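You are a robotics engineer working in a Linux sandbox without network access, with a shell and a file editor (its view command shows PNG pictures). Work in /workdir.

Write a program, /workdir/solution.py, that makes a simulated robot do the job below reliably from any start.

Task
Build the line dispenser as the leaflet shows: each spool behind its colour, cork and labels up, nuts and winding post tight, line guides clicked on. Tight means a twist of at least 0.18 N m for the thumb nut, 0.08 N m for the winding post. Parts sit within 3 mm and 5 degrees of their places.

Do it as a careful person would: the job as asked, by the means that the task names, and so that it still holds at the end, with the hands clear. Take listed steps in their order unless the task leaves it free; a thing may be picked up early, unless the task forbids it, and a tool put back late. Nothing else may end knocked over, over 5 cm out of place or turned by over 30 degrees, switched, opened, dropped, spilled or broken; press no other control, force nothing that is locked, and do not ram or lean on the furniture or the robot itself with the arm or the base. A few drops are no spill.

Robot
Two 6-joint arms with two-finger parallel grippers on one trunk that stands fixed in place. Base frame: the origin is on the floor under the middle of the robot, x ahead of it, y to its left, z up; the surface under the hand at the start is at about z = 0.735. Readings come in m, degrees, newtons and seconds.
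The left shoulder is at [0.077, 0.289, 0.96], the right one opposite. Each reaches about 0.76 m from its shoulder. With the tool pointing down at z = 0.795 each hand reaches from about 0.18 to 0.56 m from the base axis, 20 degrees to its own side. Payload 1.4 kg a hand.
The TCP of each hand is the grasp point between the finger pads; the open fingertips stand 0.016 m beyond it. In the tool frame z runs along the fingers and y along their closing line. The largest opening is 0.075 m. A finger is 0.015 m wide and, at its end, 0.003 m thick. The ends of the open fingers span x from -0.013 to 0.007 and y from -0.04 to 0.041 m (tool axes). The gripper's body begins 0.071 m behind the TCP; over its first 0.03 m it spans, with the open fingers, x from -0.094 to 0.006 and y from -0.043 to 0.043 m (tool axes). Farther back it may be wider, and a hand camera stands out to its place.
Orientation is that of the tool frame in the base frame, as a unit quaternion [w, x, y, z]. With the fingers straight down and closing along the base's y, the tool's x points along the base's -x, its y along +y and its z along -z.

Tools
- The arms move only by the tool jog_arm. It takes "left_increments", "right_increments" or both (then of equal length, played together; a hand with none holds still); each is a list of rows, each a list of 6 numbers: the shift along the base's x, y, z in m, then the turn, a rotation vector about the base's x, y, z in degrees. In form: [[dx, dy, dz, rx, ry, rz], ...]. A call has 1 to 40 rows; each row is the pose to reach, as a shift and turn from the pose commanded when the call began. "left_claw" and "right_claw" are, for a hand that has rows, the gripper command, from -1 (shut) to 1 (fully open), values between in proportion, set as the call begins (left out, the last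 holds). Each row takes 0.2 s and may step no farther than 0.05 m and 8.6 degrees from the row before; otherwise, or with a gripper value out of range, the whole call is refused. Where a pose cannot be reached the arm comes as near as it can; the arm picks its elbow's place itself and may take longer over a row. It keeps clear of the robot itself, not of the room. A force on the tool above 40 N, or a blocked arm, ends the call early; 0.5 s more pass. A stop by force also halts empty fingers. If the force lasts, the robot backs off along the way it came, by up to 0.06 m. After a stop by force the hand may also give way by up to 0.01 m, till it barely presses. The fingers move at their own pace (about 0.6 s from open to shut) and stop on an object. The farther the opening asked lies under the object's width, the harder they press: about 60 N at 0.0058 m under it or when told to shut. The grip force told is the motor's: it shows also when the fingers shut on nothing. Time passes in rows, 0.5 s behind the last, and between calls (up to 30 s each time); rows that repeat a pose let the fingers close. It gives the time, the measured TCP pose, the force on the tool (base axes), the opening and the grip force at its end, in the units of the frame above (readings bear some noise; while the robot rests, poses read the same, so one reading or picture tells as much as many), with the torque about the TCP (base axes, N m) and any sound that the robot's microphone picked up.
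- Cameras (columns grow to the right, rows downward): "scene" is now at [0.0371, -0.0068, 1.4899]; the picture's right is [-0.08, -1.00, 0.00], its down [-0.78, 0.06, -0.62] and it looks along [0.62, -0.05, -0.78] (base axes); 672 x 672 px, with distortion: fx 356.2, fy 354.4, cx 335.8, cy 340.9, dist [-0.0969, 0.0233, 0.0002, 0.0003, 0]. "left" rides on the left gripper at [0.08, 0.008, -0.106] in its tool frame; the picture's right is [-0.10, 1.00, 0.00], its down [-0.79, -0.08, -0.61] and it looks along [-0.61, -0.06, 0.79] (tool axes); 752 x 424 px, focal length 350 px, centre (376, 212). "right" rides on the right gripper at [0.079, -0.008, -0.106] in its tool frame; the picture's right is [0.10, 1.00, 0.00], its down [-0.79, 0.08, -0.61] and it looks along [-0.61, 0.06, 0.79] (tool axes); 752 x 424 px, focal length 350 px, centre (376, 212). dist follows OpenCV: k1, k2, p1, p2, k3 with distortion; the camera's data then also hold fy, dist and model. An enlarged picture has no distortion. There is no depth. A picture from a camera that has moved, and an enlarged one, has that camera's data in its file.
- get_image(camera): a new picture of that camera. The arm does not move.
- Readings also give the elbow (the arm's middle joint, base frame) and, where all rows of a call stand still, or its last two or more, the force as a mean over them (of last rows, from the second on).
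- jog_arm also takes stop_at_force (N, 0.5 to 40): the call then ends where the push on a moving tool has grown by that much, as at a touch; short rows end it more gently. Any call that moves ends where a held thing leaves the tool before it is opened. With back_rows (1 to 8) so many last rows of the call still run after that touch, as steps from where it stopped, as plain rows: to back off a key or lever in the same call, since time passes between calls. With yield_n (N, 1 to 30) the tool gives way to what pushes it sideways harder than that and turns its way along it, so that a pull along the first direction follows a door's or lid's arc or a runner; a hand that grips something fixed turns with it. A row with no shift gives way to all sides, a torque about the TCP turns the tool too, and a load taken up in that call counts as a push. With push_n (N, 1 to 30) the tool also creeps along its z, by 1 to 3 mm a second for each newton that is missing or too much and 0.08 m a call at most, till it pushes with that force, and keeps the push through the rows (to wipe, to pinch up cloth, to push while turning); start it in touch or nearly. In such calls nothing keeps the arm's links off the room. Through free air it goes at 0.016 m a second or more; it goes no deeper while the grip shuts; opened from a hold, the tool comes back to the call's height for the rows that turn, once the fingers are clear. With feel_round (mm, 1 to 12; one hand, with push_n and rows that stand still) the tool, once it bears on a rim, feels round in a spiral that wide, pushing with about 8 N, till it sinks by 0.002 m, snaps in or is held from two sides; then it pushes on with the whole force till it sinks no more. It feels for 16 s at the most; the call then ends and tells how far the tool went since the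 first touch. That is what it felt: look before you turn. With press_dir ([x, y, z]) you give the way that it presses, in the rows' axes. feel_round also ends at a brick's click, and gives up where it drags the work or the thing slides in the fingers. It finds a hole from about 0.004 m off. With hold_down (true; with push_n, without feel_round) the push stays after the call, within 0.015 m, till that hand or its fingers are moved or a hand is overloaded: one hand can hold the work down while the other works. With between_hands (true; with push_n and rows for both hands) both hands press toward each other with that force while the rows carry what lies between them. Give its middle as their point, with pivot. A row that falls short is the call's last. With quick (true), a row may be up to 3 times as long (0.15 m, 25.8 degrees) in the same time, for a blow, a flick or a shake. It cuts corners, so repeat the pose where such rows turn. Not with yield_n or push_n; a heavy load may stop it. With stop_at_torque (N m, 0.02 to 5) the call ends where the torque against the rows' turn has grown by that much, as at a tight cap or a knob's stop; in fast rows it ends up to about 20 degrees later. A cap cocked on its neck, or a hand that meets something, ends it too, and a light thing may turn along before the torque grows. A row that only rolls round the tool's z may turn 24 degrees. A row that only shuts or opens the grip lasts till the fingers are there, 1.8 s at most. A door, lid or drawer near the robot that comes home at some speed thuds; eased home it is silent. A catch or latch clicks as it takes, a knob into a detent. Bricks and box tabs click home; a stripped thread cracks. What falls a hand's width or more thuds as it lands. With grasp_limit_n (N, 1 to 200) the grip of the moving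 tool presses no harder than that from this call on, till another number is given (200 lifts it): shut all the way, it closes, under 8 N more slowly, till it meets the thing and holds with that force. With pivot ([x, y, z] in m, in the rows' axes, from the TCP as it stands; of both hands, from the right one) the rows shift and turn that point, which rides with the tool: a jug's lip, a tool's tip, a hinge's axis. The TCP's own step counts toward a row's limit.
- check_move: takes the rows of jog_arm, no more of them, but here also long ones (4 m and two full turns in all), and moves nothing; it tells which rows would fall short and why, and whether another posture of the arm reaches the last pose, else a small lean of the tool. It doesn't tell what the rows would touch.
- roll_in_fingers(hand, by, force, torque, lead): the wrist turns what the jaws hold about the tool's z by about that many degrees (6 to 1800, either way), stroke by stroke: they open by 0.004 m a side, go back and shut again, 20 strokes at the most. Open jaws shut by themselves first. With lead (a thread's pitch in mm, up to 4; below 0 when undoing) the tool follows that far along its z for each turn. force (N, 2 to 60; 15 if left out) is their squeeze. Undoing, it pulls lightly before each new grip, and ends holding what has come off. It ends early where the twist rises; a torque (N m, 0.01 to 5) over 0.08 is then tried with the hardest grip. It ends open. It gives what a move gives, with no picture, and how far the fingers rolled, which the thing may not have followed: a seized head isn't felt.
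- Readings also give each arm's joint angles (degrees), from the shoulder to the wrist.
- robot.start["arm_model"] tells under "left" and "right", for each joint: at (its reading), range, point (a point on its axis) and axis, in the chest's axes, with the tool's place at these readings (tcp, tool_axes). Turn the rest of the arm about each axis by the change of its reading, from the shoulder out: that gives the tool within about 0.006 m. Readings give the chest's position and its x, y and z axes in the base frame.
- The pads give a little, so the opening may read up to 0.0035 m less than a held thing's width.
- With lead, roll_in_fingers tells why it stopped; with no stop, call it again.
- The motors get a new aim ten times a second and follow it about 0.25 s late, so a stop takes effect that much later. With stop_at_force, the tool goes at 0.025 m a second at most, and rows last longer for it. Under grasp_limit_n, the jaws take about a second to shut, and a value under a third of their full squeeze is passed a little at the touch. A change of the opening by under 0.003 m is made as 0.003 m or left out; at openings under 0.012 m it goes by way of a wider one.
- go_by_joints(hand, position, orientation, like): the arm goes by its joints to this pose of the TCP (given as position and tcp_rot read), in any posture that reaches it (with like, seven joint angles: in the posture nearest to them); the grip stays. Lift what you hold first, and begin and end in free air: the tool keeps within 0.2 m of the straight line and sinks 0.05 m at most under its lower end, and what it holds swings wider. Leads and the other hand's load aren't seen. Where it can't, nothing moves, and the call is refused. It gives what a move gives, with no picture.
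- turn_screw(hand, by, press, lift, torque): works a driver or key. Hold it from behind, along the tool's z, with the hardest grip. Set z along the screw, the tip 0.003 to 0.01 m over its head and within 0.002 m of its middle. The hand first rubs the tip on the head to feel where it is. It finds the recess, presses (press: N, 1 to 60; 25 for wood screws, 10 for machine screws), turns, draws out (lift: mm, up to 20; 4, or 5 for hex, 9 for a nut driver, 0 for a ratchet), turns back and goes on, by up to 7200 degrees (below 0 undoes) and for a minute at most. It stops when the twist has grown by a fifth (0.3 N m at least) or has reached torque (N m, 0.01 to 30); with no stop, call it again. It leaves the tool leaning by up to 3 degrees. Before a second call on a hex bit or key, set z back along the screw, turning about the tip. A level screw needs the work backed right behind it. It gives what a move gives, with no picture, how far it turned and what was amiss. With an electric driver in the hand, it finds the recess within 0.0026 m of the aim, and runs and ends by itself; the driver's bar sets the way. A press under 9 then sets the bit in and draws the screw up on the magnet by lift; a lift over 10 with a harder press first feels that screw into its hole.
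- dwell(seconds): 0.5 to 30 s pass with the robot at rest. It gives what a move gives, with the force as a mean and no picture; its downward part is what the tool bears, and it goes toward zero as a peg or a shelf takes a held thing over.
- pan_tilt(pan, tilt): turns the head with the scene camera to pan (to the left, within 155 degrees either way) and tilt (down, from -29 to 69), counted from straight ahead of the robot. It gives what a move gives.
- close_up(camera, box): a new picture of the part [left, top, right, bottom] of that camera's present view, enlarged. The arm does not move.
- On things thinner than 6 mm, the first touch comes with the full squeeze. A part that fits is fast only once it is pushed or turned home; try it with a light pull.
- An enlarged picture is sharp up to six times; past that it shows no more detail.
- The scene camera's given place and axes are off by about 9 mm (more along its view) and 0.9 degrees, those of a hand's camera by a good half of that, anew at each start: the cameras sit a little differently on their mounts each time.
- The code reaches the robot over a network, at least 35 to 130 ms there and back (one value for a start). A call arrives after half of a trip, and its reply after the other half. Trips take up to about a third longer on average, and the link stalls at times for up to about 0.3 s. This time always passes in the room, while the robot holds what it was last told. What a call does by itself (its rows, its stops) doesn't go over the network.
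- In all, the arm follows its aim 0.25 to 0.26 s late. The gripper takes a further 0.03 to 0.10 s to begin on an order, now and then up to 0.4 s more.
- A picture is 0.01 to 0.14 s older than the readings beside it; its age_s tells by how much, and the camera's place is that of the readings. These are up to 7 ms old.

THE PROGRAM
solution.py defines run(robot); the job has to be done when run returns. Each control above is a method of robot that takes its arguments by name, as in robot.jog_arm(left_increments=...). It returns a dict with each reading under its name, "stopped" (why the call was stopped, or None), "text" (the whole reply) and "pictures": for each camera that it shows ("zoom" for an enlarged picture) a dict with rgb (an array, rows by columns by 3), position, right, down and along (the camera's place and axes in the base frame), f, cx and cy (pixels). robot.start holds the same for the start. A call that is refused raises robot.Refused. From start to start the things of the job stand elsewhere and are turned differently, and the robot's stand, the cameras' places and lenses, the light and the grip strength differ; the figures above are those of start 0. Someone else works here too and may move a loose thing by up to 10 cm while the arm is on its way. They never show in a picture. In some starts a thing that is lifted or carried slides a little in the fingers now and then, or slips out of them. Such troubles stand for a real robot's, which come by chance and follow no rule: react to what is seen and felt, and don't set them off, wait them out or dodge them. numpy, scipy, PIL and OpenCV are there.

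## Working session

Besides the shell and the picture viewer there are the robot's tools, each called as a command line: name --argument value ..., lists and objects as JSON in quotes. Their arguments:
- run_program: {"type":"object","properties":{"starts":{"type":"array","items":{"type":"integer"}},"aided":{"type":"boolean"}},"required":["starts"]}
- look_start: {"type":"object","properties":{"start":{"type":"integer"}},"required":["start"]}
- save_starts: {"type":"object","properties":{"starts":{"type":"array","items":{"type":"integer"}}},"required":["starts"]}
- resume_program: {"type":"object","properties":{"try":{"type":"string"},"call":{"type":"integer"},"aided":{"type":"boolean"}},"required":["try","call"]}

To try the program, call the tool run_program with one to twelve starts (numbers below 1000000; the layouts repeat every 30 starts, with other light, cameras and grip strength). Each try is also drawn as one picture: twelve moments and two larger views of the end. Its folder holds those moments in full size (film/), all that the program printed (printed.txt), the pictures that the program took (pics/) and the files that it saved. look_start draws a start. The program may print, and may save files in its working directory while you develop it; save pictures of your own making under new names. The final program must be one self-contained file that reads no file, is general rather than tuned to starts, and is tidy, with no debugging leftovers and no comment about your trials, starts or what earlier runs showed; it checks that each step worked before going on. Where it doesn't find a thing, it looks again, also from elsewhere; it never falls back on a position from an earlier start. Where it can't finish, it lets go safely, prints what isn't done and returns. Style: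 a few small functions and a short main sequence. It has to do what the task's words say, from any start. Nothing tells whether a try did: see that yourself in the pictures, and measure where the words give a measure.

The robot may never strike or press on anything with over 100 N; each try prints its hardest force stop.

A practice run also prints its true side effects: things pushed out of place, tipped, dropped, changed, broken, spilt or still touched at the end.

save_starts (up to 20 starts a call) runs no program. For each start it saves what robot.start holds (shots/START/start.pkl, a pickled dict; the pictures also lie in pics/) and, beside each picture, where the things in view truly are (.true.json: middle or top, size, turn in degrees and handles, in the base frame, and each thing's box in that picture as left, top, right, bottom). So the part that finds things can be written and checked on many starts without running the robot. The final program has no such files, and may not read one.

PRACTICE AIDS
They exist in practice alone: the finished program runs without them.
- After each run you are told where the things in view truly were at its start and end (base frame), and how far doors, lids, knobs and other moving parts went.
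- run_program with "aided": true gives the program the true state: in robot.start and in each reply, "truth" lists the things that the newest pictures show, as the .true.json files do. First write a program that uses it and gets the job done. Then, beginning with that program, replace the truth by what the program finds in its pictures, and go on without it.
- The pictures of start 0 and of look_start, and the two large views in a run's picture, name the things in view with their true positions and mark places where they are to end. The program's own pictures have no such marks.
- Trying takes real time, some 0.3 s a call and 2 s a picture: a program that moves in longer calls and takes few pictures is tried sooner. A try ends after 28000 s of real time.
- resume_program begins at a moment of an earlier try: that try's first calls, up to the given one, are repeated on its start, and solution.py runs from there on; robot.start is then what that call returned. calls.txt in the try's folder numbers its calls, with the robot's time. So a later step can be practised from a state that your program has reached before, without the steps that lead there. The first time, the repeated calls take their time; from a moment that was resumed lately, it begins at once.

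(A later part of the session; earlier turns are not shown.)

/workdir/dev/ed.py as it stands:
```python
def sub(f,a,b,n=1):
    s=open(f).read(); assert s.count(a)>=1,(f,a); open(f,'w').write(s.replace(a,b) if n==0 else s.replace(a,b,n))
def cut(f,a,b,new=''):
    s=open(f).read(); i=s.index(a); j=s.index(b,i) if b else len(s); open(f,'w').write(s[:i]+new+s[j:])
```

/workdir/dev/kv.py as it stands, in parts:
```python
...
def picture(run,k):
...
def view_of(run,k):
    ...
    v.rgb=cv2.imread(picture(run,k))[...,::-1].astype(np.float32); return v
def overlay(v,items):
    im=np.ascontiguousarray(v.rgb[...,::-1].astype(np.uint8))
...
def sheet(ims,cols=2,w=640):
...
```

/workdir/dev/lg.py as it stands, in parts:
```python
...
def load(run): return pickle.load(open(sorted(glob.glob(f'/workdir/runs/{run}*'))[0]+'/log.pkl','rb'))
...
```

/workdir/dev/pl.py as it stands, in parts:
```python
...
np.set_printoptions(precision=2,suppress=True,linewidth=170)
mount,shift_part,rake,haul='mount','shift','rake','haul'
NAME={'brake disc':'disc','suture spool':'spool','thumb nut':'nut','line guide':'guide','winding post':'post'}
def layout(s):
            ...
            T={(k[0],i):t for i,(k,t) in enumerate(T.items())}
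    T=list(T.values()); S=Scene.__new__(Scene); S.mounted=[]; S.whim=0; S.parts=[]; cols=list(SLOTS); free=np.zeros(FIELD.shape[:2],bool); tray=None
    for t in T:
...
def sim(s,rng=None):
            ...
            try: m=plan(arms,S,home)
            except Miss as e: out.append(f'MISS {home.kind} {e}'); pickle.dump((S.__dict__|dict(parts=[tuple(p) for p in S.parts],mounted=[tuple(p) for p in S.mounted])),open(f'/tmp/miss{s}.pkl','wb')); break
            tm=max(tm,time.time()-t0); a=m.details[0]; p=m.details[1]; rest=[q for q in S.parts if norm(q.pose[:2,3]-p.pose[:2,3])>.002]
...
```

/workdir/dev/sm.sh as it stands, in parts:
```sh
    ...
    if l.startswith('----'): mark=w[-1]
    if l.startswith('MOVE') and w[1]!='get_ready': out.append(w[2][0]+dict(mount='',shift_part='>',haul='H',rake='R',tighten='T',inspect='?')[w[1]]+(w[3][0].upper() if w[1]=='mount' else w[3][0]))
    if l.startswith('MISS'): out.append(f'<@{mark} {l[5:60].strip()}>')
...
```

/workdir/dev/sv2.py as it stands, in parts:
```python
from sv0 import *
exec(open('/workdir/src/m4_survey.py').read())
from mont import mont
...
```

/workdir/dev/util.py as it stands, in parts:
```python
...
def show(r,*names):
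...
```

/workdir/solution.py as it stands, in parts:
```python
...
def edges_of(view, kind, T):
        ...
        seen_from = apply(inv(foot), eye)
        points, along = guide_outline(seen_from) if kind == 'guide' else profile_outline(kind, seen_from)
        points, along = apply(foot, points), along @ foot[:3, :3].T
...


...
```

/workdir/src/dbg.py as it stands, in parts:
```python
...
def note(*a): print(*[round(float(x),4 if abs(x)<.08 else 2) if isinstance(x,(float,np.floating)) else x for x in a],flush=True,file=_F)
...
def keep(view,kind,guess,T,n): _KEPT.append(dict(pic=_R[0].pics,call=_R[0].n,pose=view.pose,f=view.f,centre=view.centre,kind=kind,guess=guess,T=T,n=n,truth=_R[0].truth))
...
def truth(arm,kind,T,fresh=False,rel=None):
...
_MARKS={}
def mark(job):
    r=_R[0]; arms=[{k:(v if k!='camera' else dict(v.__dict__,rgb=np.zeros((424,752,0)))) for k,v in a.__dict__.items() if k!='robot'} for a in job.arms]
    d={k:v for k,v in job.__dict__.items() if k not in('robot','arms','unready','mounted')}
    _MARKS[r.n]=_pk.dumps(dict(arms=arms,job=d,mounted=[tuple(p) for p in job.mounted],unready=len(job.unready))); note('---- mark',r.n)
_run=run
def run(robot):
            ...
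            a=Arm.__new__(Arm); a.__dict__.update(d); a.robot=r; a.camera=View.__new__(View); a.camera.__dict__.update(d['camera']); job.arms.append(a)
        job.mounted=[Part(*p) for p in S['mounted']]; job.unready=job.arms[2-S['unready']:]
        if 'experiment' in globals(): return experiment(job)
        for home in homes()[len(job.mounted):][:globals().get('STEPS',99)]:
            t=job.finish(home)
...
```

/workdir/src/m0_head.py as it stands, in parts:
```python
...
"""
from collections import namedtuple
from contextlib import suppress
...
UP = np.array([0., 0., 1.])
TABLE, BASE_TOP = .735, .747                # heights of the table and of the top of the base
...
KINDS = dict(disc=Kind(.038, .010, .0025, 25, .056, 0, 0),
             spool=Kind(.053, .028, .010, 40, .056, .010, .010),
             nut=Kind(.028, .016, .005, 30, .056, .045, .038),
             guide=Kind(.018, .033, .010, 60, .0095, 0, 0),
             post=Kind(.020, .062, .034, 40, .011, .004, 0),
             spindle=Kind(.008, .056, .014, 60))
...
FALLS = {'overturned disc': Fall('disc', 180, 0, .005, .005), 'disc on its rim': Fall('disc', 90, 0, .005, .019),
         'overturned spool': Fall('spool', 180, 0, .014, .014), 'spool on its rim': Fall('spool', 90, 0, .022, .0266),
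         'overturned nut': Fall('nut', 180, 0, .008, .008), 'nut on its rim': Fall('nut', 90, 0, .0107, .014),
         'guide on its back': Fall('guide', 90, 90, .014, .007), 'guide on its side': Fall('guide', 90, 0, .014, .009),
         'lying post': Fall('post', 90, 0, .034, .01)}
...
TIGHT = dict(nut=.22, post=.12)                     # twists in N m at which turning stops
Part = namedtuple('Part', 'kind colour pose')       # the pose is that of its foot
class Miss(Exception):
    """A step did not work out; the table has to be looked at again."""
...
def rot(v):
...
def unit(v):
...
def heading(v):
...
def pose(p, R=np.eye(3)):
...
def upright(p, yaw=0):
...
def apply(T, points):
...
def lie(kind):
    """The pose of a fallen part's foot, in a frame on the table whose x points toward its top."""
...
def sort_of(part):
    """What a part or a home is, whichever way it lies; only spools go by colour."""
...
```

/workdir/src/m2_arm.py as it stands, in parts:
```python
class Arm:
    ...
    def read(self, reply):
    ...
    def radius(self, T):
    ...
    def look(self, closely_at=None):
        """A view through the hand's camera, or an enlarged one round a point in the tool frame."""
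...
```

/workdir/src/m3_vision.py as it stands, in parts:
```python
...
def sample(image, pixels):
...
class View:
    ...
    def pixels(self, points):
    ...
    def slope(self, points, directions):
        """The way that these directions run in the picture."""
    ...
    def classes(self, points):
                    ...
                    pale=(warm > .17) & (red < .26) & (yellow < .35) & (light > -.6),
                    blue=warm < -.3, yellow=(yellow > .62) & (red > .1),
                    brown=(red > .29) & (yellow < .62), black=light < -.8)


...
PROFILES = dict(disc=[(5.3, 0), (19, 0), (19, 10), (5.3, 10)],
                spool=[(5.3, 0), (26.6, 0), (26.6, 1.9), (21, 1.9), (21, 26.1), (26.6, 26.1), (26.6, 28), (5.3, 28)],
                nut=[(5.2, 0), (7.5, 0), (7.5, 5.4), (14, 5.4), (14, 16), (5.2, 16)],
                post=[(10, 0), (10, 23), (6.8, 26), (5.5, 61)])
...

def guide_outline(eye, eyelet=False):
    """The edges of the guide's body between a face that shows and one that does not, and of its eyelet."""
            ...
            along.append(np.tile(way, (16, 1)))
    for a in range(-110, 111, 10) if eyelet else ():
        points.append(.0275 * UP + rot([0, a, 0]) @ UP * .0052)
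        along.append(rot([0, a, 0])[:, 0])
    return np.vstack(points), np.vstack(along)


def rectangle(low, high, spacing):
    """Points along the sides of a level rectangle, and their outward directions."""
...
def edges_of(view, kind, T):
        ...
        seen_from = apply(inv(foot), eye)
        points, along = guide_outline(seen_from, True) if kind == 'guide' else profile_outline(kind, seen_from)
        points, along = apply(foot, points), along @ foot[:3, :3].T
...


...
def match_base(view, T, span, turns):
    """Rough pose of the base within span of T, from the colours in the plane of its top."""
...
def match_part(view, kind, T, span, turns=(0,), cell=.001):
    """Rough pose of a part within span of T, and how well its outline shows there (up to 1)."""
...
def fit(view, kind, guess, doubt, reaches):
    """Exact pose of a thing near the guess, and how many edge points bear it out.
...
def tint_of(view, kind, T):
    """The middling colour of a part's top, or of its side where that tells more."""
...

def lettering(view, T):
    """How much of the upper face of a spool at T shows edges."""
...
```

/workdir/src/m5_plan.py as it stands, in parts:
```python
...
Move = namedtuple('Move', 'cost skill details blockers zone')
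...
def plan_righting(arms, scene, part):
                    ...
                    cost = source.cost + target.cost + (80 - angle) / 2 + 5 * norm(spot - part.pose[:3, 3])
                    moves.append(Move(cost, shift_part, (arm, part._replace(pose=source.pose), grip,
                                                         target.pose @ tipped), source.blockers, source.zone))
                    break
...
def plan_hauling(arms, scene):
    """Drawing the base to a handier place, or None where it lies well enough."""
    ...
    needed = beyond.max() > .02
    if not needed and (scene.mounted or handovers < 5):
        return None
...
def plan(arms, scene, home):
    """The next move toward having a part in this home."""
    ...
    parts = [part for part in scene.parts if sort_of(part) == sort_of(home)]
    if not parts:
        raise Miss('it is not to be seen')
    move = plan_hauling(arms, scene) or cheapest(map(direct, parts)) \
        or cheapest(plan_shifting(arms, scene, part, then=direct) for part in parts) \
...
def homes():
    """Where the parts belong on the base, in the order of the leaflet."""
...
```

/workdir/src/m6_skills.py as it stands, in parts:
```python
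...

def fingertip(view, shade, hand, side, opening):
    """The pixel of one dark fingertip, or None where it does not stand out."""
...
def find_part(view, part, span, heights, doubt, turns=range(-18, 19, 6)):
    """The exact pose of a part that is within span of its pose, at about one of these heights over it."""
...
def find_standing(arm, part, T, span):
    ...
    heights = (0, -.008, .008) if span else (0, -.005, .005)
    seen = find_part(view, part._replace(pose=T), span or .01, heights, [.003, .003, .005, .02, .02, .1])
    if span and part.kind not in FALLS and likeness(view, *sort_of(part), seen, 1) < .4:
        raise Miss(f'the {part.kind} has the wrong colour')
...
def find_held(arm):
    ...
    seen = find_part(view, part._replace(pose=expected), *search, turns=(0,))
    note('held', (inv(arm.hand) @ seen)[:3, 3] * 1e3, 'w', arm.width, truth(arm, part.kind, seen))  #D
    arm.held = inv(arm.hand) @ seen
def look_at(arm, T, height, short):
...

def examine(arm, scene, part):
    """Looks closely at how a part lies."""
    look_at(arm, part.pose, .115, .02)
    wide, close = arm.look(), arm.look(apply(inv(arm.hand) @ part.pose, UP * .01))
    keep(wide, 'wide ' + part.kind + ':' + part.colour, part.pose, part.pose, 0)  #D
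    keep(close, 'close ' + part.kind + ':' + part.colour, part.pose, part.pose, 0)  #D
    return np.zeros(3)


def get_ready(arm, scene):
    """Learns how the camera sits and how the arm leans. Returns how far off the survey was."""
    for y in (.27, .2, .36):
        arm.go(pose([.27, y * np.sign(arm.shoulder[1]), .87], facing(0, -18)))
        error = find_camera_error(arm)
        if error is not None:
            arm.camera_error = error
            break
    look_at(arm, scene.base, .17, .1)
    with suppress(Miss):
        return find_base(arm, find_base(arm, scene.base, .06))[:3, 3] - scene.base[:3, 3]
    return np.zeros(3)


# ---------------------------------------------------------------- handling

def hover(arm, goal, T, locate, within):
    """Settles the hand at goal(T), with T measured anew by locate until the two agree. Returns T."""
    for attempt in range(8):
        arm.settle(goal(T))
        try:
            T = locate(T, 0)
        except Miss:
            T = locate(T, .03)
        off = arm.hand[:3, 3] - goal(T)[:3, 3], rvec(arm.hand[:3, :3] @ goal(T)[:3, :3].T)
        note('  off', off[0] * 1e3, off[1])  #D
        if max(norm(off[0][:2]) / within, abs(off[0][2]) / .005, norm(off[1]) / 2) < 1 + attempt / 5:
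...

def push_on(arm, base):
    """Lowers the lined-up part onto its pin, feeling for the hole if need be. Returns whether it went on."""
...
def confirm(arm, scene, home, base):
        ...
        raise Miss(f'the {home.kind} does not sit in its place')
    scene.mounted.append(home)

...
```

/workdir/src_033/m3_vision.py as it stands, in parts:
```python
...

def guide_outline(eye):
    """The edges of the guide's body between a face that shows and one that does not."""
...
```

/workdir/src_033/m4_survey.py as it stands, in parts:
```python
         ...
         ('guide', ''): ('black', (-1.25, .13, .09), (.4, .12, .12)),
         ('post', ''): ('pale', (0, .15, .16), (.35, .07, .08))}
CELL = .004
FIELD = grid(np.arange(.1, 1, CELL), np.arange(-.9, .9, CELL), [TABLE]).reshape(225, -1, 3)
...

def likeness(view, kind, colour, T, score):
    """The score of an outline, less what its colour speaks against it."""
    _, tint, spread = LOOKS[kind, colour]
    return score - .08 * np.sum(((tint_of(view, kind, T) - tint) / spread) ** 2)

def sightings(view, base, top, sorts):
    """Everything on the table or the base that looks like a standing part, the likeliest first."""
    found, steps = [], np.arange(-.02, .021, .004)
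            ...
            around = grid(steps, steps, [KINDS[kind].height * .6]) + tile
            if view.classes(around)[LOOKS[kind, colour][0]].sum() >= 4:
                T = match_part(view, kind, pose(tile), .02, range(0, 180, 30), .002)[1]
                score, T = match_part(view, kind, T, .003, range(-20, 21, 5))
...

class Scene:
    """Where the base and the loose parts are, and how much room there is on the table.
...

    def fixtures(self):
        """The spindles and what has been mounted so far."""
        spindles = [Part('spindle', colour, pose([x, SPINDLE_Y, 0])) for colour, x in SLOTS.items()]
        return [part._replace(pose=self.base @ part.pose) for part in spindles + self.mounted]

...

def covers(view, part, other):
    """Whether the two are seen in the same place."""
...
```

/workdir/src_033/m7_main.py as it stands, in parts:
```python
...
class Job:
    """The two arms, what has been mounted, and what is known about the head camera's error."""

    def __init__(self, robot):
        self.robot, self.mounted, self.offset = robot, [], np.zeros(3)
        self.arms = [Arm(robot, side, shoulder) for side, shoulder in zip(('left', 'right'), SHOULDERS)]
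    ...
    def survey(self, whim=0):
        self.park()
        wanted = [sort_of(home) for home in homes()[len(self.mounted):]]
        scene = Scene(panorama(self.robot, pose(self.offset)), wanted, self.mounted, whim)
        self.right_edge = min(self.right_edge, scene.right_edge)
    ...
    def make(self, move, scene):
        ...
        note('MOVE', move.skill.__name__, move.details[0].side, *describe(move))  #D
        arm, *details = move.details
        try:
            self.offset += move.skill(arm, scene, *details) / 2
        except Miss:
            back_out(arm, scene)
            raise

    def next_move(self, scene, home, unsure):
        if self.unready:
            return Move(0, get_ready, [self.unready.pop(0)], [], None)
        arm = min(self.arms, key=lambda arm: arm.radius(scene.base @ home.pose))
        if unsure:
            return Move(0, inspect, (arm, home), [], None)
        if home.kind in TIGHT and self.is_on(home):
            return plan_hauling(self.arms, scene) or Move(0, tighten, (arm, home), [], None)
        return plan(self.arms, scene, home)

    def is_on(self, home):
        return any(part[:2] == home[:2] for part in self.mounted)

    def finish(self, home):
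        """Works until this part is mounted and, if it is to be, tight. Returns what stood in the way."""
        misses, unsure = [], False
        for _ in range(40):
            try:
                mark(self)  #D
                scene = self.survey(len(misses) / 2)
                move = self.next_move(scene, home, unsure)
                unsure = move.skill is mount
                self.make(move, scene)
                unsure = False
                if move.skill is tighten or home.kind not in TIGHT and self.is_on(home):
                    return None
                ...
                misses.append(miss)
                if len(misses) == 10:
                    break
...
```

View /workdir/pics/a.png

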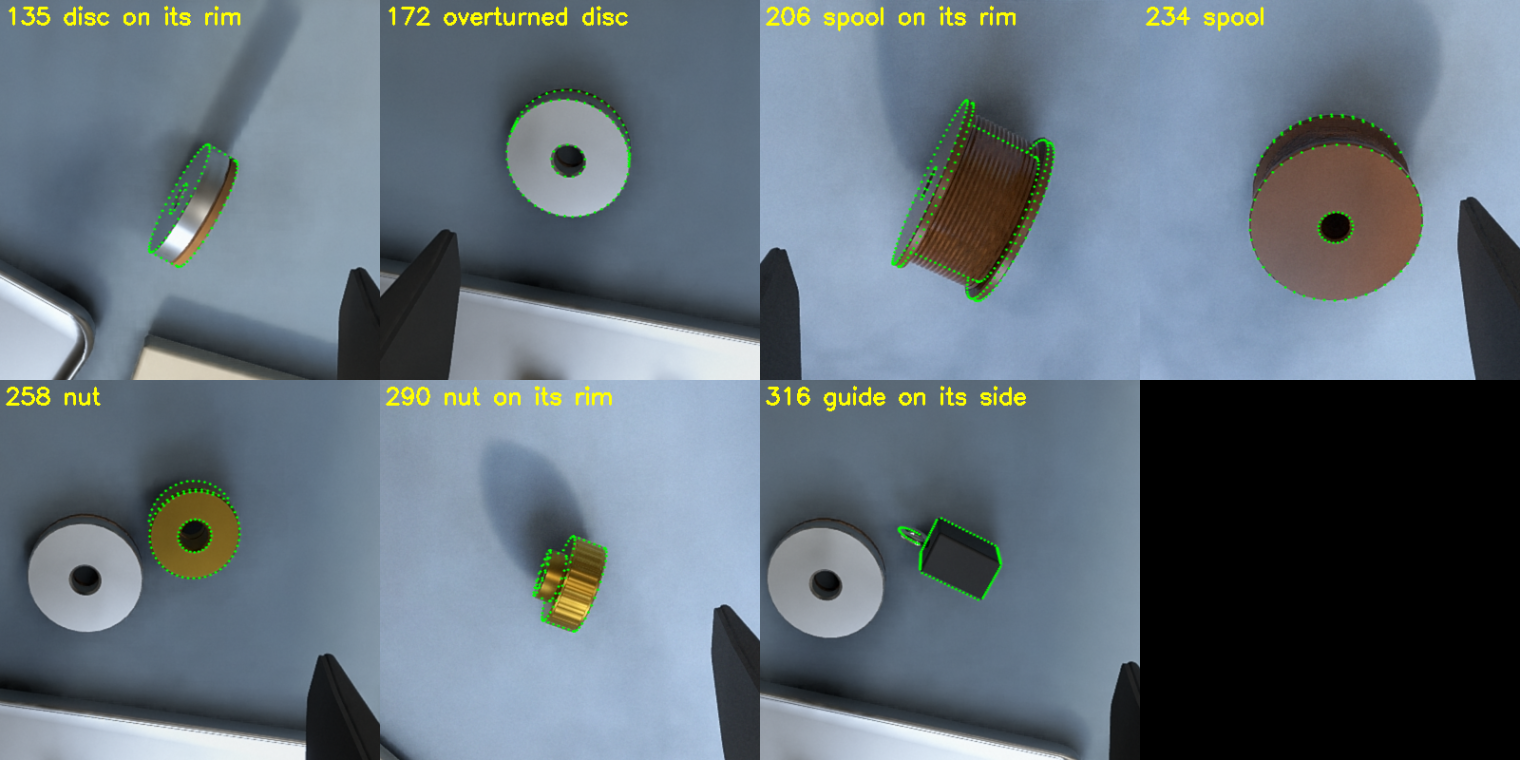

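```bash
cd /workdir; cat > dev/ring.py <<'E'
exec(open('/workdir/dev/kv.py').read().split("if __name__")[0])
V=[]
for run in ('033_start3','033_start9','033_start18','033_start2'):
    for k in [k for k in load(run)['kept'] if k['kind']=='guide' and k['f']>1000 and k['n']>80][:8]: V.append((view_of(run,k),k['T']))
def ring(eye,R,zc,r,side):
    a=np.radians(np.arange(-120,121,10)); rad=np.c_[np.sin(a),0*a,np.cos(a)]; along=np.c_[np.cos(a),0*a,-np.sin(a)]; p=zc*UP+R*rad
    out=unit(np.cross(along,eye-p)); out*=np.sign(np.sum(out*rad,1,keepdims=True))
    return p+side*r*out,along
def score(v,T,*x):
    p,al=ring(apply(inv(T),v.eye),*x); P=apply(T,p); a,b=v.slope(P,al@T[:3,:3].T).T
    return np.mean(np.sum(np.nan_to_num(sample(v.grain,v.pixels(P)[None]))[0]*np.c_[b*b-a*a,-2*a*b],1))
res=[(np.mean([score(v,T,R/1e3,zc/1e3,r/1e3,s) for v,T in V for s in (1,-1)]),R,zc,r) for R in (4,4.4,4.8,5.2,5.6) for zc in (26,26.5,27,27.5,28) for r in (.6,.9,1.2)]
res.sort(reverse=True); print(len(V),np.array(res[:6])); _,R,zc,r=res[0]; ims=[]
print(np.array([score(v,T,R/1e3,zc/1e3,r/1e3,1) for v,T in V]))
for v,T in V[::4]:
    c=np.int32(v.pixels(apply(T,UP*.02))); im=cv2.resize(np.uint8(v.rgb[max(0,c[1]-90):c[1]+90,max(0,c[0]-90):c[0]+90,::-1]),None,fx=2,fy=2); o=np.maximum(0,c-90)
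    for s in (1,-1):
        for p in v.pixels(apply(T,ring(apply(inv(T),v.eye),R/1e3,zc/1e3,r/1e3,s)[0])): cv2.circle(im,tuple(np.int32((p-o)*2+.5)),1,(0,255,0),-1)
    ims.append(im)
sheet(ims,4,300)
E
python dev/ring.py
```

```text
0 [[ nan  4.  26.   0.6]
 [ nan  4.  26.   0.9]
 [ nan  4.  26.   1.2]
 [ nan  4.  26.5  0.6]
 [ nan  4.  26.5  0.9]
 [ nan  4.  26.5  1.2]]
[]
numpy/_core/fromnumeric.py:3860: RuntimeWarning: Mean of empty slice.
  return _methods._mean(a, axis=axis, dtype=dtype,
numpy/_core/_methods.py:144: RuntimeWarning: invalid value encountered in scalar divide
  ret = ret.dtype.type(ret / rcount)
Traceback (most recent call last):
  File "/workdir/dev/ring.py", line 20, in <module>
    sheet(ims,4,300)
    ~~~~~^^^^^^^^^^^
  File "<string>", line 21, in sheet
ValueError: max() iterable argument is empty
```

View /workdir/pics/a.png

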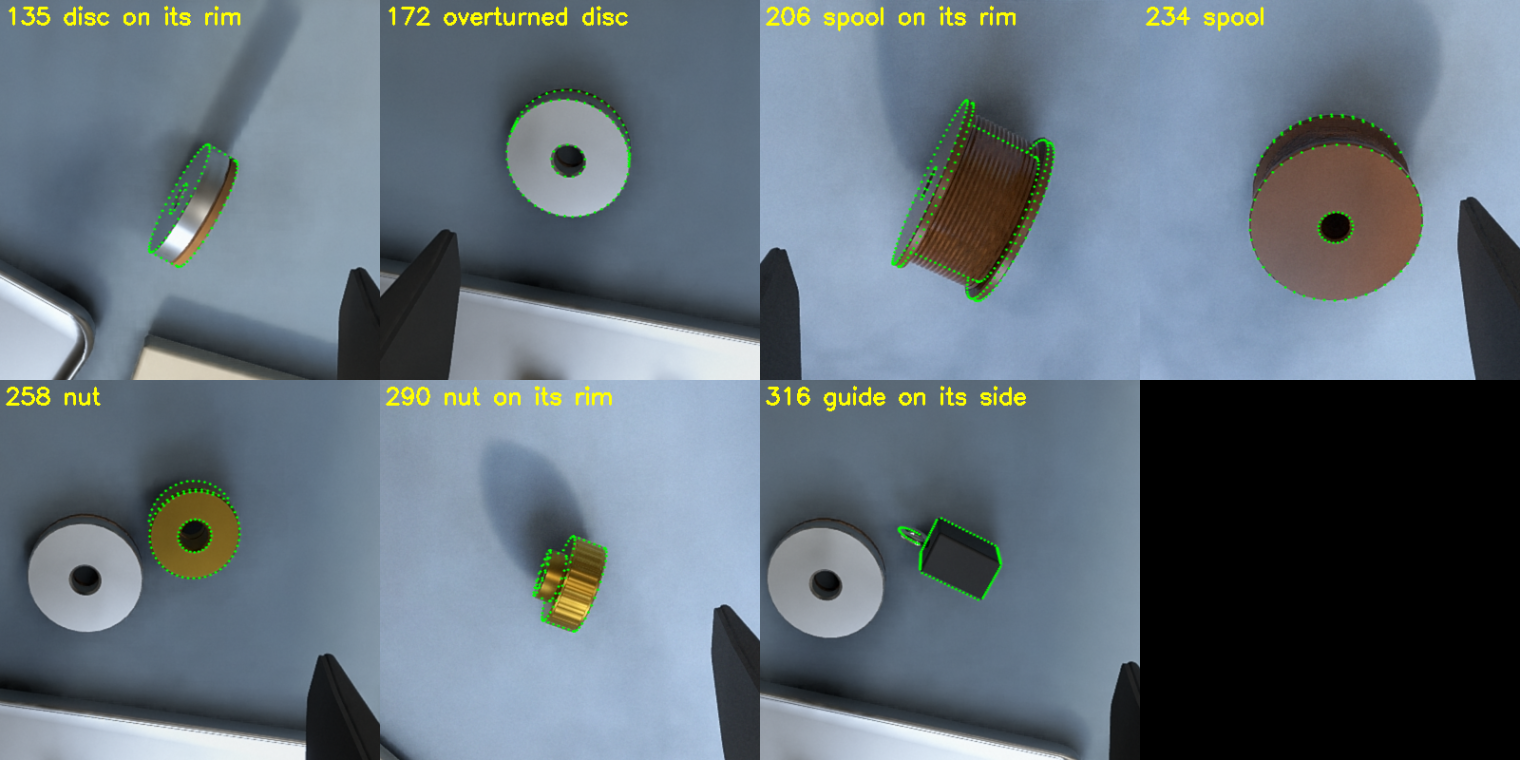

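```bash
cd /workdir; sed -i "s/k\['f'\]>1000/k['f']>500/" dev/ring.py; python dev/ring.py 2>&1 | tail -12
```

```text
28 [[ 0.56  4.4  27.5   1.2 ]
 [ 0.56  4.4  27.    1.2 ]
 [ 0.54  4.8  27.    1.2 ]
 [ 0.53  4.   27.5   1.2 ]
 [ 0.53  4.8  26.5   1.2 ]
 [ 0.52  4.   28.    1.2 ]]
[ 0.52  0.57  0.73  0.6   0.73  0.79  0.75  0.75  0.85  0.63  0.83  0.62  0.83  0.61  0.68  0.56  0.58  0.68  0.61  0.69  0.51  0.5   0.68  0.43  0.49  0.48  0.82 -0.13]
```

View /workdir/pics/a.png

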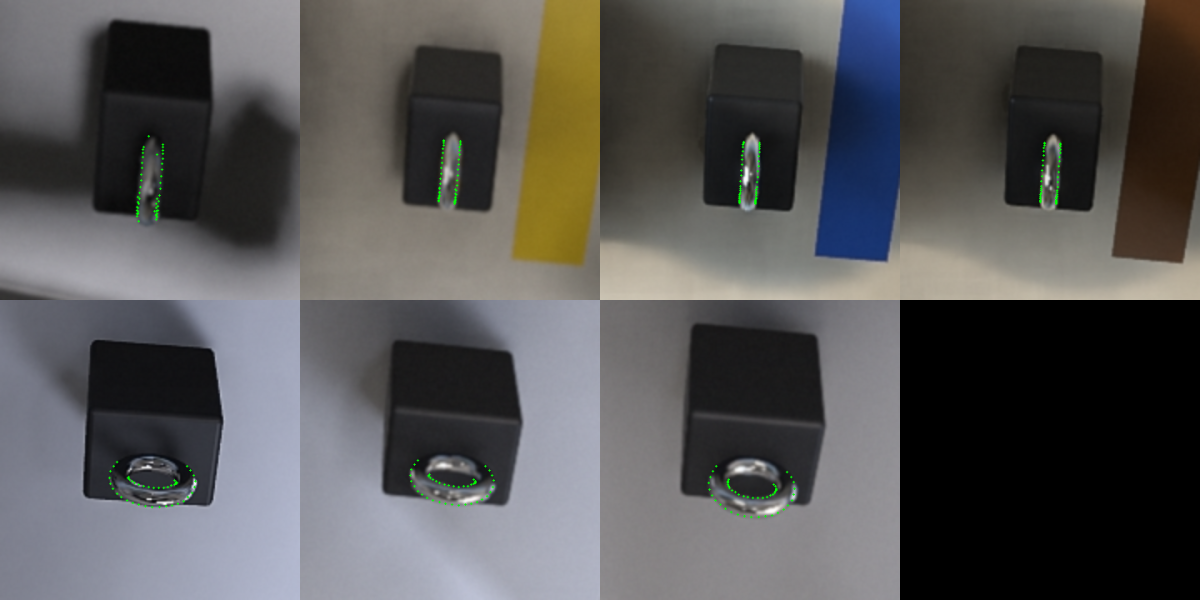

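```bash
cd /workdir/src; python - <<'E'
exec(open('/workdir/dev/ed.py').read())
f='m3_vision.py'
sub(f,"def guide_outline(eye, eyelet=False):","def guide_outline(eye):")
sub(f,"guide_outline(seen_from, True)","guide_outline(seen_from)")
cut(f,"    for a in range(-110, 111, 10) if eyelet","    return np.vstack(points), np.vstack(along)\n\n\ndef rectangle","""    for a in range(-120, 121, 8):
        way, _, spoke = rot([0, a, 0]).T
        out = unit(np.cross(way, eye - .0273 * UP))
        points.append(.0273 * UP + .0044 * spoke + .0012 * out * np.sign(out @ spoke))
        along.append(way)
""")
sub(f,"(26.6, 1.9), (21, 1.9), (21, 26.1), (26.6, 26.1)","(26.6, 2), (23.5, 2), (23.5, 26), (26.6, 26)")
E
cd ..; python dev/cl.py 035_start9; cat > dev/rf.py <<'E'
"""rf.py KIND RUN.. : refit stored pictures and compare"""
exec(open('/workdir/dev/kv.py').read().split("if __name__")[0])
D=[]
for run in sys.argv[2:]:
    for k in [k for k in load(run)['kept'] if k['kind']==sys.argv[1] and k['f']>500 and k['n']>80][:12]:
        v=view_of(run,k); T,n=fit(v,k['kind'],k['T'],[.003,.003,.005,.02,.02,.1],[int(r*(v.f/350)**.7) for r in (4,3,2)])
        D.append(np.r_[(T-k['T'])[:3,3]@v.pose[:3,:3]*1e3,n-k['n'],match_part(v,k['kind'],T,0)[0]])
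print(len(D),np.mean(D,0),np.std(D,0),np.min(D,0))
E
python dev/rf.py guide 033_start3 033_start9 033_start18 033_start2; python - <<'E'
exec(open('/workdir/dev/kv.py').read().split("if __name__")[0])
for run in ('033_start3','033_start9','033_start18','033_start2','033_start29'):
    o=[]
    for k in [k for k in load(run)['kept'] if k['kind']=='spool' and k['f']>500 and k['n']>80]:
        v=view_of(run,k); t=tint_of(v,'spool',k['T']); o.append(('B' if t[2]<0 else 'Y' if t[2]>.7 else 'b')+f"{lettering(v,k['T']):.2f}")
    print(run,' '.join(o))
run='033_start29'; k=[k for k in load(run)['kept'] if k['call']==1046][0]; v=view_of(run,k)
for kd in('nut','overturned nut'):
    T=find_part(v,Part(kd,'',k['T']),.008,(0,-.006,.006),[.003,.003,.005,.02,.02,.1]); print(kd,match_part(v,kd,T,0)[0])
E
```

```text
135 disc on its rim | disc on its rim 0.63 (0.48) | overturned disc 0.14 (0.20) | disc 0.13 (0.20) [-0.2   0.11  0.12]  0.7
172 overturned disc | overturned disc 0.92 (0.86) | disc 0.90 (0.84) | disc on its rim 0.22 (0.33) [0.34 0.1  0.07]  0.7
206 spool on its rim | spool on its rim 0.56 (0.60) | overturned spool 0.09 (0.30) | spool 0.08 (0.23) [-1.18  0.54  0.61] 0.5 1.6
234 overturned spool | spool 0.94 (0.88) | overturned spool 0.84 (0.83) | spool on its rim 0.20 (0.31) [-0.91  0.38  0.25] 0.0 1.5
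258 nut on its rim | nut 0.90 (0.89) | overturned nut 0.57 (0.66) | nut on its rim 0.13 (0.35) [-0.36  0.35  1.02]  0.7
290 overturned nut | nut on its rim 0.58 (0.43) | nut 0.29 (0.44) | overturned nut 0.22 (0.42) [-0.92  0.29  0.93]  0.7
316 guide on its side | guide on its side 0.69 (0.60) | guide 0.49 (0.54) | guide on its back 0.37 (0.46) [-0.75  0.1   0.06]  2.2
32 [-0.01 -0.05  0.14 26.34  0.81] [0.06 0.14 0.35 4.31 0.05] [-0.16 -0.5  -0.24 14.    0.62]
033_start3 Y0.18 Y0.20 b0.19 b0.19
033_start9 B0.28 Y0.16 Y0.16 Y0.16 Y0.15 Y0.16 Y0.23 Y0.26 b0.19 b0.21
033_start18 B0.18 B0.18 B0.17 B0.11 B0.30 Y0.23 Y0.23 Y0.17 Y0.17 Y0.15 Y0.28 b0.18 b0.20 b0.23
033_start2 B0.21 B0.21 B0.22 Y0.20 Y0.22 b0.26
033_start29 b0.19 b0.19 B0.19 B0.19 B0.22 Y0.16 Y0.16 Y0.17 Y0.16 Y0.21 b0.18 b0.17
nut 0.7853449756380755
overturned nut 0.7639457039551464
```

```bash
cd /workdir; python - <<'E'
exec(open('/workdir/dev/kv.py').read().split("if __name__")[0])
run='033_start29'; K=load(run)['kept']; ims=[]
for c in (1046,1064):
  k=[k for k in K if k['call']==c][0]; v=view_of(run,k)
  for r in (7,7.5,8,8.5):
    PROFILES['nut'][1:3]=[(r,0),(r,5.4)]
    T=find_part(v,Part('overturned nut','',k['T']),.008,(0,-.006,.006),[.003,.003,.005,.02,.02,.1]); print(c,r,round(match_part(v,'overturned nut',T,0)[0],2),end='; ')
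    if r==7.5:
        p=np.int32(v.pixels(apply(T,UP*.01))); 
        for it in ([],[('overturned nut',T,(0,255,0))]): ims.append(overlay(v,it)[p[1]-100:p[1]+100,p[0]-100:p[0]+100].copy())
sheet(ims,4,380)
PROFILES['nut'][1:3]=[(7.5,0),(7.5,5.4)]
for sort in ('nut','guide'):
  print()
  for run in ('033_start3','033_start9','033_start18'):
    for k in [k for k in load(run)['kept'] if k['kind']==sort and k['f']>500 and k['n']>80][:9:2]:
        v=view_of(run,k); o=[]
        for kd in [sort]+[n for n,f in FALLS.items() if f.kind==sort]:
            s,T=match_part(v,kd,k['T'],.016,range(0,360,15),.001)
            try: T=find_part(v,Part(kd,'',T),.003,(0,-.006,.006),[.003,.003,.005,.02,.02,.1],range(-8,9,4))
            except Miss: pass
            o.append(match_part(v,kd,T,0)[0])
        print(np.array(o),end=' ')
E
```

```text
1046 7 0.68; 1046 7.5 0.76; 1046 8 0.73; 1046 8.5 0.73; 1064 7 0.64; 1064 7.5 0.75; 1064 8 0.79; 1064 8.5 0.68; 
[0.78 0.54 0.43] [0.75 0.46 0.39] [0.78 0.54 0.44] [0.72 0.41 0.41] [0.77 0.5  0.37] [0.84 0.55 0.4 ] [0.83 0.51 0.47] [0.78 0.53 0.46] [0.72 0.48 0.38] [0.78 0.46 0.3 ] [0.81 0.52 0.43] [0.8  0.43 0.5 ] [0.89 0.51 0.48] [0.77 0.51 0.33] [0.8  0.43 0.55] 
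[0.76 0.5  0.56] [0.82 0.51 0.55] [0.83 0.49 0.57] [0.81 0.49 0.53] [0.82 0.48 0.55] [0.83 0.35 0.71] [0.82 0.53 0.6 ] [0.86 0.49 0.44] [0.82 0.48 0.32] [0.87 0.58 0.36] [0.85 0.54 0.38] 
```

View /workdir/pics/a.png

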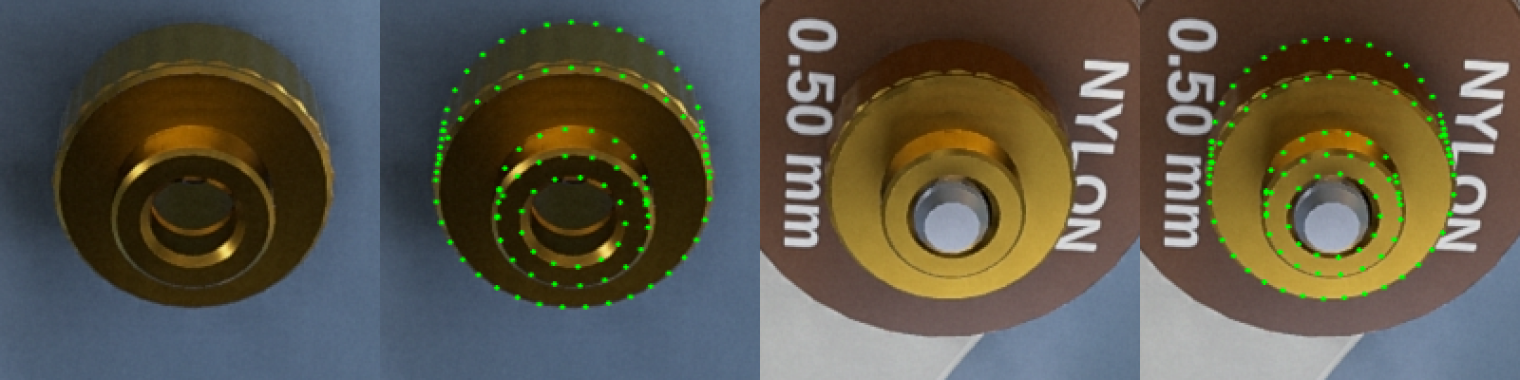

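```bash
cd /workdir/src; python - <<'E'
exec(open('/workdir/dev/ed.py').read())
f='m3_vision.py'
sub(f,"(7.5, 0), (7.5, 5.4)","(7.8, 0), (7.8, 5.4)")
cut(f,"def lettering(view",None,'''def is_plain(view, kind, T):
    """Whether the upper face of a round part shows neither lettering nor a collar."""
    width, height = KINDS[kind][:2]
    points = np.vstack([np.outer(np.linspace(.25, .41, 12) * width, rot(UP * a)[:, 0]) for a in range(0, 360, 3)])
    edges = norm(sample(view.grain, view.pixels(apply(T, points + UP * height))), axis=-1) > .5
    note('  busy', kind, edges.mean())  #D
    return edges.mean() < .06
''')
f='m4_survey.py'
sub(f,"""         ('post', ''): ('pale', (0, .15, .16), (.35, .07, .08))}
""","""         ('post', ''): ('pale', (0, .15, .16), (.35, .07, .08)),
         ('overturned disc', ''): ('grey', (.1, .1, .09), (.7, .07, .08)),
         ('disc on its rim', ''): ('brown', (-.3, .25, .3), (1, .3, .4))}
PLAIN = {'spool': False, 'overturned spool': True, 'nut': True}         # whose upper face is plain
""")
sub(f,"def likeness(view, kind, colour, T, score):",'''def ways_to_lie(sort):
    return [sort] + [(name, sort[1]) for name, fall in FALLS.items() if fall.kind == sort[0]]


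def looks(kind, colour):
    if (kind, colour) in LOOKS:
        return LOOKS[kind, colour]
    shade, tint, spread = LOOKS[FALLS[kind].kind, colour]
    return shade, tint, np.multiply(spread, 2)


def likeness(view, kind, colour, T, score):''')
sub(f,"    _, tint, spread = LOOKS[kind, colour]\n","    _, tint, spread = looks(kind, colour)\n")
sub(f,"that looks like a standing part, the","that looks like a part of these sorts, the")
sub(f,"[LOOKS[kind, colour][0]].sum()","[looks(kind, colour)[0]].sum()")
sub(f,"pose(tile), .02, range(0, 180, 30), .002)","pose(tile), .02, range(0, 360 if kind in FALLS else 180, 30), .002)")
cut(f,"class Scene:","    def fixtures(self):",'''class Memory:
    """What the hands have found out.

    mounted: the homes that are filled. suspect: the sorts of which a part may have fallen over.
    examined: loose parts as seen from close by. false: sightings that were nothing.
    """

    def __init__(self):
        self.mounted, self.suspect, self.examined, self.false = [], set(), [], []

    def in_doubt(self, part):
        return (part.kind in FALLS or sort_of(part) in self.suspect) \\
            and not any(same(part, other) for other in self.examined)

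    def forget(self, part):
        self.examined = [other for other in self.examined if not same(part, other)]


class Scene:
    """Where the base and the loose parts are, and how much room there is on the table.

    whim: by how much chance may sway the choice of a hold, so that a failed move isn't merely repeated.
    """

    def __init__(self, view, wanted, memory, whim):
        self.top, bare = table_top(view)
        score, self.base = match_base(view, pose([.48, 0, BASE_TOP]), .36, range(0, 360, 4))
        if score < .01:
            raise Miss('the base is not to be seen')
        self.memory, self.whim, self.parts = memory, whim, list(memory.examined)
        self.add(view, wanted)
        self.right_edge = FIELD[self.top][:, 1].min()
        fixed = without_specks(self.top & ~bare & (off_base(self.base, FIELD) > .015), .085)
        self.clearing = cv2.distanceTransform(np.uint8(self.top & ~fixed), cv2.DIST_L2, 5) * CELL

    def add(self, view, wanted):
        """Adds those of the wanted parts that are still missing and show in this view, standing or else fallen."""
        missing = Counter(wanted) - Counter(map(sort_of, self.parts))
        for ways in (slice(1), slice(1, None)):
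            sorts = [way for sort in +missing for way in ways_to_lie(sort)[ways]]
            for score, part in sightings(view, self.base, self.top, sorts):
                taken = self.fixtures() + self.parts + self.memory.false
                if score > .4 and missing[sort_of(part)] > 0 \\
                        and not any(same(part, other) or covers(view, part, other) for other in taken):
                    note('   fallen?', part.kind, part.pose[:2, 3] * 1e3, heading(part.pose[:3, 0]), score) if part.kind in FALLS else 0  #D
                    missing[sort_of(part)] -= 1
                    self.parts.append(part)

''')
sub(f,"spindles + self.mounted]","spindles + self.memory.mounted]")
sub(f,"def covers(view, part, other):",'''def same(part, other):
    return sort_of(part) == sort_of(other) and norm((part.pose - other.pose)[:2, 3]) < .022


def covers(view, part, other):''')
sub('m3_vision.py',"                    blue=warm < -.3,","                    grey=(warm > .12) & (warm < .3) & (light > -.9), blue=warm < -.3,")
sub('m0_head.py',"import namedtuple","import Counter, namedtuple")
sub('m5_plan.py',"(scene.mounted or","(scene.memory.mounted or")
sub('m5_plan.py',"moves.append(Move(cost, shift_part, (arm, part._replace(pose=source.pose), grip,\n                                                         target.pose @ tipped)","moves.append(Move(cost + 10, turn_up, (arm, part._replace(pose=source.pose), grip,\n                                                           target.pose @ tipped)")
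sub('m5_plan.py',"""    if not parts:
        raise Miss('it is not to be seen')
""","")
f='m6_skills.py'
sub(f,"scene.mounted.append(home)","scene.memory.mounted.append(home)")
cut(f,"def examine(arm","def get_ready",'''def examine(arm, scene, part):
    """Looks from close by at how a part lies."""
    look_at(arm, part.pose, .115, .02)
    wide, close, found = arm.look(), arm.look(apply(inv(arm.hand) @ part.pose, UP * .01)), []
    keep(wide, 'wide ' + part.kind + ':' + part.colour, part.pose, part.pose, 0)  #D
    keep(close, 'close ' + part.kind + ':' + part.colour, part.pose, part.pose, 0)  #D
    for kind, colour in ways_to_lie(sort_of(part)):
        rough = match_part(wide, kind, part.pose, .03, range(0, 360, 15), .0015)[1]
        with suppress(Miss):
            T = find_part(close, Part(kind, colour, rough), .004, (0, -.006, .006, .012), STANDING, range(-12, 13, 4))
            score = likeness(close, kind, colour, T, match_part(close, kind, T, 0)[0])
            if kind in PLAIN and is_plain(close, kind, T) != PLAIN[kind]:
                score -= .3
            found.append((score, Part(kind, colour, upright(T[:3, 3], heading(T[:3, 0])))))
    score, seen = max(found, key=lambda entry: entry[0], default=(0, None))
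    note('EXAMINED', [(p.kind, round(float(s), 2)) for s, p in found], truth(arm, part.kind, part.pose))  #D
    if score < .2:
        scene.memory.false.append(part)
    else:
        seen.pose[2, 3] = BASE_TOP if off_base(scene.base, seen.pose[:3, 3]) < 0 else TABLE
        scene.memory.examined.append(seen)
    return np.zeros(3)


def search(arm, scene, home, place):
    """Looks round a place with the hand's camera for a part that the survey does not show."""
    look_at(arm, place, .2, .12)
    count = len(scene.parts)
    scene.add(arm.look(), [sort_of(home)])
    if len(scene.parts) == count:
        raise Miss(f'no {home.kind} is to be seen')
    return examine(arm, scene, scene.parts[-1])


''')
sub(f,"span or .01, heights, [.003, .003, .005, .02, .02, .1])","span or .01, heights, STANDING)")
sub(f,"def fingertip(view","STANDING = .003, .003, .005, .02, .02, .1        # how far the rough pose of a loose part may be off\n\n\ndef fingertip(view")
sub(f,"    if span and part.kind not in FALLS and likeness(view, *sort_of(part), seen, 1) < .4:","    if span and likeness(view, part.kind, part.colour, seen, 1) < .4:")
sub(f,"""    note('held',""","""    if part.kind == 'spool' and is_plain(view, part.kind, seen):
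        raise Miss('the label of the spool is not up')
    note('held',""")
sub(f,"def push_on(arm, base):",'''def turn_up(arm, scene, part, grip, target):
    """Turns a fallen part by a quarter. One that was overturned then stands on its rim."""
    off = shift_part(arm, scene, part, grip, target)
    kind = sort_of(part)[0] + ' on its rim'
    if FALLS[part.kind].tip == 180:
        foot = pose(off) @ target @ lie(part.kind)
        middle = apply(foot, UP * FALLS[kind].middle)
        scene.memory.examined.append(Part(kind, part.colour, upright([*middle[:2], TABLE], heading(foot[:3, 2]))))
    scene.memory.suspect.add(sort_of(part))
    return off


def push_on(arm, base):''')
f='m7_main.py'
sub(f,"self.robot, self.mounted, self.offset = robot, [], np.zeros(3)","self.robot, self.memory, self.offset = robot, Memory(), np.zeros(3)")
sub(f,"The two arms, what has been mounted, and","The two arms, what they have found out, and")
sub(f,"homes()[len(self.mounted):]]","homes()[len(self.memory.mounted):]]")
sub(f,"wanted, self.mounted, whim)","wanted, self.memory, whim)")
cut(f,"        arm, *details = move.details","    def finish(self",'''        arm, *details = move.details
        moved = details[:1] if move.skill in (mount, shift_part, turn_up, rake) else []
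        for part in moved:
            self.memory.forget(part)
        try:
            self.offset += move.skill(arm, scene, *details) / 2
        except Miss:
            self.memory.suspect.update(map(sort_of, moved))
            back_out(arm, scene)
            raise

    def next_move(self, scene, home, unsure, misses):
        def by_nearest_arm(T, skill, *details):
            return Move(0, skill, (min(self.arms, key=lambda arm: arm.radius(T)), *details), [], None)

        if self.unready:
            return Move(0, get_ready, [self.unready.pop(0)], [], None)
        if unsure:
            return by_nearest_arm(scene.base @ home.pose, inspect, home)
        if home.kind in TIGHT and self.is_on(home):
            return plan_hauling(self.arms, scene) or by_nearest_arm(scene.base @ home.pose, tighten, home)
        for part in filter(self.memory.in_doubt, scene.parts):
            return by_nearest_arm(part.pose, examine, part)
        if sort_of(home) not in map(sort_of, scene.parts):
            places = [scene.base] + [pose([x, y, TABLE]) for x in (.33, .58) for y in (.3, -.3, 0)]
            return by_nearest_arm(places[misses % 7], search, home, places[misses % 7])
        return plan(self.arms, scene, home)

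    def is_on(self, home):
        return any(part[:2] == home[:2] for part in self.memory.mounted)

''')
sub(f,"self.next_move(scene, home, unsure)","self.next_move(scene, home, unsure, len(misses))")
sub(f,"        misses, unsure = [], False\n        for _ in range(40):","        misses, unsure, self.memory.false = [], False, []\n        for _ in range(60):")
sub(f,"self.survey(len(misses) / 2)","self.survey(min(3, len(misses) / 2))")
sub(f,"len(misses) == 10","len(misses) == 16")
f='dbg.py'
cut(f,"    d={k:v for k,v in job.__dict__","_run=run","""    d={k:v for k,v in job.__dict__.items() if k not in('robot','arms','unready','memory')}
    _MARKS[r.n]=_pk.dumps(dict(arms=arms,job=d,memory={k:v if k=='suspect' else [tuple(p) for p in v] for k,v in job.memory.__dict__.items()},unready=len(job.unready))); note('---- mark',r.n)
""")
sub(f,"job.mounted=[Part(*p) for p in S['mounted']]; job.unready","job.memory=Memory(); job.memory.__dict__.update({k:v if k=='suspect' else [Part(*p) for p in v] for k,v in S.get('memory',dict(mounted=S.get('mounted'))).items()}); job.unready")
sub(f,"homes()[len(job.mounted):]","homes()[len(job.memory.mounted):]")
sub('../dev/sm.sh',"inspect='?')","inspect='?',examine='e',search='s',turn_up='U')")
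f='../dev/pl.py'
sub(f,"S.mounted=[];","S.memory=Memory(); S.mounted=S.memory.mounted;")
sub(f,"mount,shift_part,rake,haul='mount','shift','rake','haul'","mount,shift_part,rake,haul,turn_up='mount','shift','rake','haul','turn'")
sub(f,"; pickle.dump((S.__dict__|dict(parts=[tuple(p) for p in S.parts],mounted=[tuple(p) for p in S.mounted])),open(f'/tmp/miss{s}.pkl','wb'))","")
E
cat >> ../dev/kv.py <<'E'
E
python - <<'E'
exec(open('/workdir/dev/ed.py').read())
sub('/workdir/dev/kv.py',"def overlay(",'''def pano(run,call,offset=np.zeros(3)):
    """the first panorama at or after this call"""
    i,P=0,[]
    for n,name,kw,res,p in load(run)['log']:
        i+=len(p)
        if n>=call and kw.get('camera')=='scene' and len(P)<2: P.append(dict(p['zoom'],rgb=cv2.imread(picture(run,dict(pic=i)))[...,::-1].copy())); tr=res.get('truth')
    class R:
        def close_up(s,**k): return dict(pictures=dict(zoom=P.pop(0)))
    return panorama(R(),pose(offset)),tr
def overlay(''')
E
cd ..; grep -n "SCENE" runs/035_start9/notes.txt | sed 's/.*call=//' | tr '\n' ' '; python - <<'E'
exec(open('/workdir/dev/kv.py').read().split("if __name__")[0])
import time
run='035_start9'; ims=[]
for call in (136,173,207,259,291,334):
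    v,tr=pano(run,call,np.array([.0026,-.014,0])); m=Memory(); m.mounted=homes()[:1]; t0=time.time()
    S=Scene(v,[sort_of(h) for h in homes()[1:]],m,0)
    print(call,len(S.parts),round(time.time()-t0,1),[(p.kind,np.int32(p.pose[:2,3]*1e3).tolist(),round(heading(p.pose[:3,0])),tint_of(v,p.kind,p.pose).round(2).tolist()) for p in S.parts if p.kind in FALLS],[(t['name'][-5:],t['centre'][:2],t['tilt']) for t in tr if t.get('tilt',0)>20])
for run in ('033_start3','033_start9','033_start18','033_start29'):
    o=[]
    for k in [k for k in load(run)['kept'] if k['kind']=='nut' and k['f']>500 and k['n']>60][:12]:
        v=view_of(run,k); T=k['T']; P=np.vstack([np.outer(np.linspace(.25, .41, 12) * .028, rot(UP * a)[:, 0]) for a in range(0, 360, 3)])
        o.append(np.mean(norm(sample(v.grain, v.pixels(apply(T, P + UP * .016))), axis=-1) > .5))
    print(np.array(o))
E
```

```text
110 pics=2 138 pics=11 175 pics=24 209 pics=34 237 pics=42 261 pics=50 293 pics=60 319 pics=68 321 pics=70 336 pics=77 136 12 9.5 [('disc on its rim', [289, -177], -80, [-0.5199999809265137, 0.3799999952316284, 0.4300000071525574])] [(' disc', [0.286, -0.18], 90)]
173 12 9.0 [('overturned disc', [301, -279], 0, [0.019999999552965164, 0.12999999523162842, 0.11999999731779099])] []
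207 12 12.4 [('overturned disc', [301, -279], 0, [0.029999999329447746, 0.12999999523162842, 0.11999999731779099]), ('spool on its rim', [348, 308], -115, [-0.800000011920929, 0.4699999988079071, 0.4099999964237213])] []
259 12 9.3 [('overturned disc', [302, -281], 0, [0.019999999552965164, 0.12999999523162842, 0.12999999523162842])] [(' disc', [0.299, -0.286], 180), ('spool', [0.306, 0.395], 180)]
291 12 8.5 [('overturned disc', [302, -280], 0, [0.029999999329447746, 0.12999999523162842, 0.11999999731779099])] [(' disc', [0.299, -0.286], 180), ('spool', [0.306, 0.395], 180), ('b nut', [0.295, 0.218], 90)]
334 12 10.4 [('overturned disc', [308, -283], 0, [0.029999999329447746, 0.12999999523162842, 0.11999999731779099]), ('nut on its rim', [298, 221], -135, [-0.07000000029802322, 0.23999999463558197, 0.5699999928474426])] [(' disc', [0.305, -0.288], 180), ('spool', [0.306, 0.395], 180), ('b nut', [0.295, 0.218], 90), ('guide', [0.283, -0.254], 90)]
[0.   0.   0.03 0.   0.06 0.   0.   0.19 0.03 0.02 0.   0.  ]
[0.   0.   0.   0.   0.01 0.14 0.   0.27 0.22 0.   0.02 0.17]
[0.   0.   0.29 0.32 0.18 0.18 0.   0.06 0.31 0.37 0.   0.  ]
[0.   0.   0.   0.15 0.   0.01 0.   0.   0.08 0.03 0.01 0.  ]
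```

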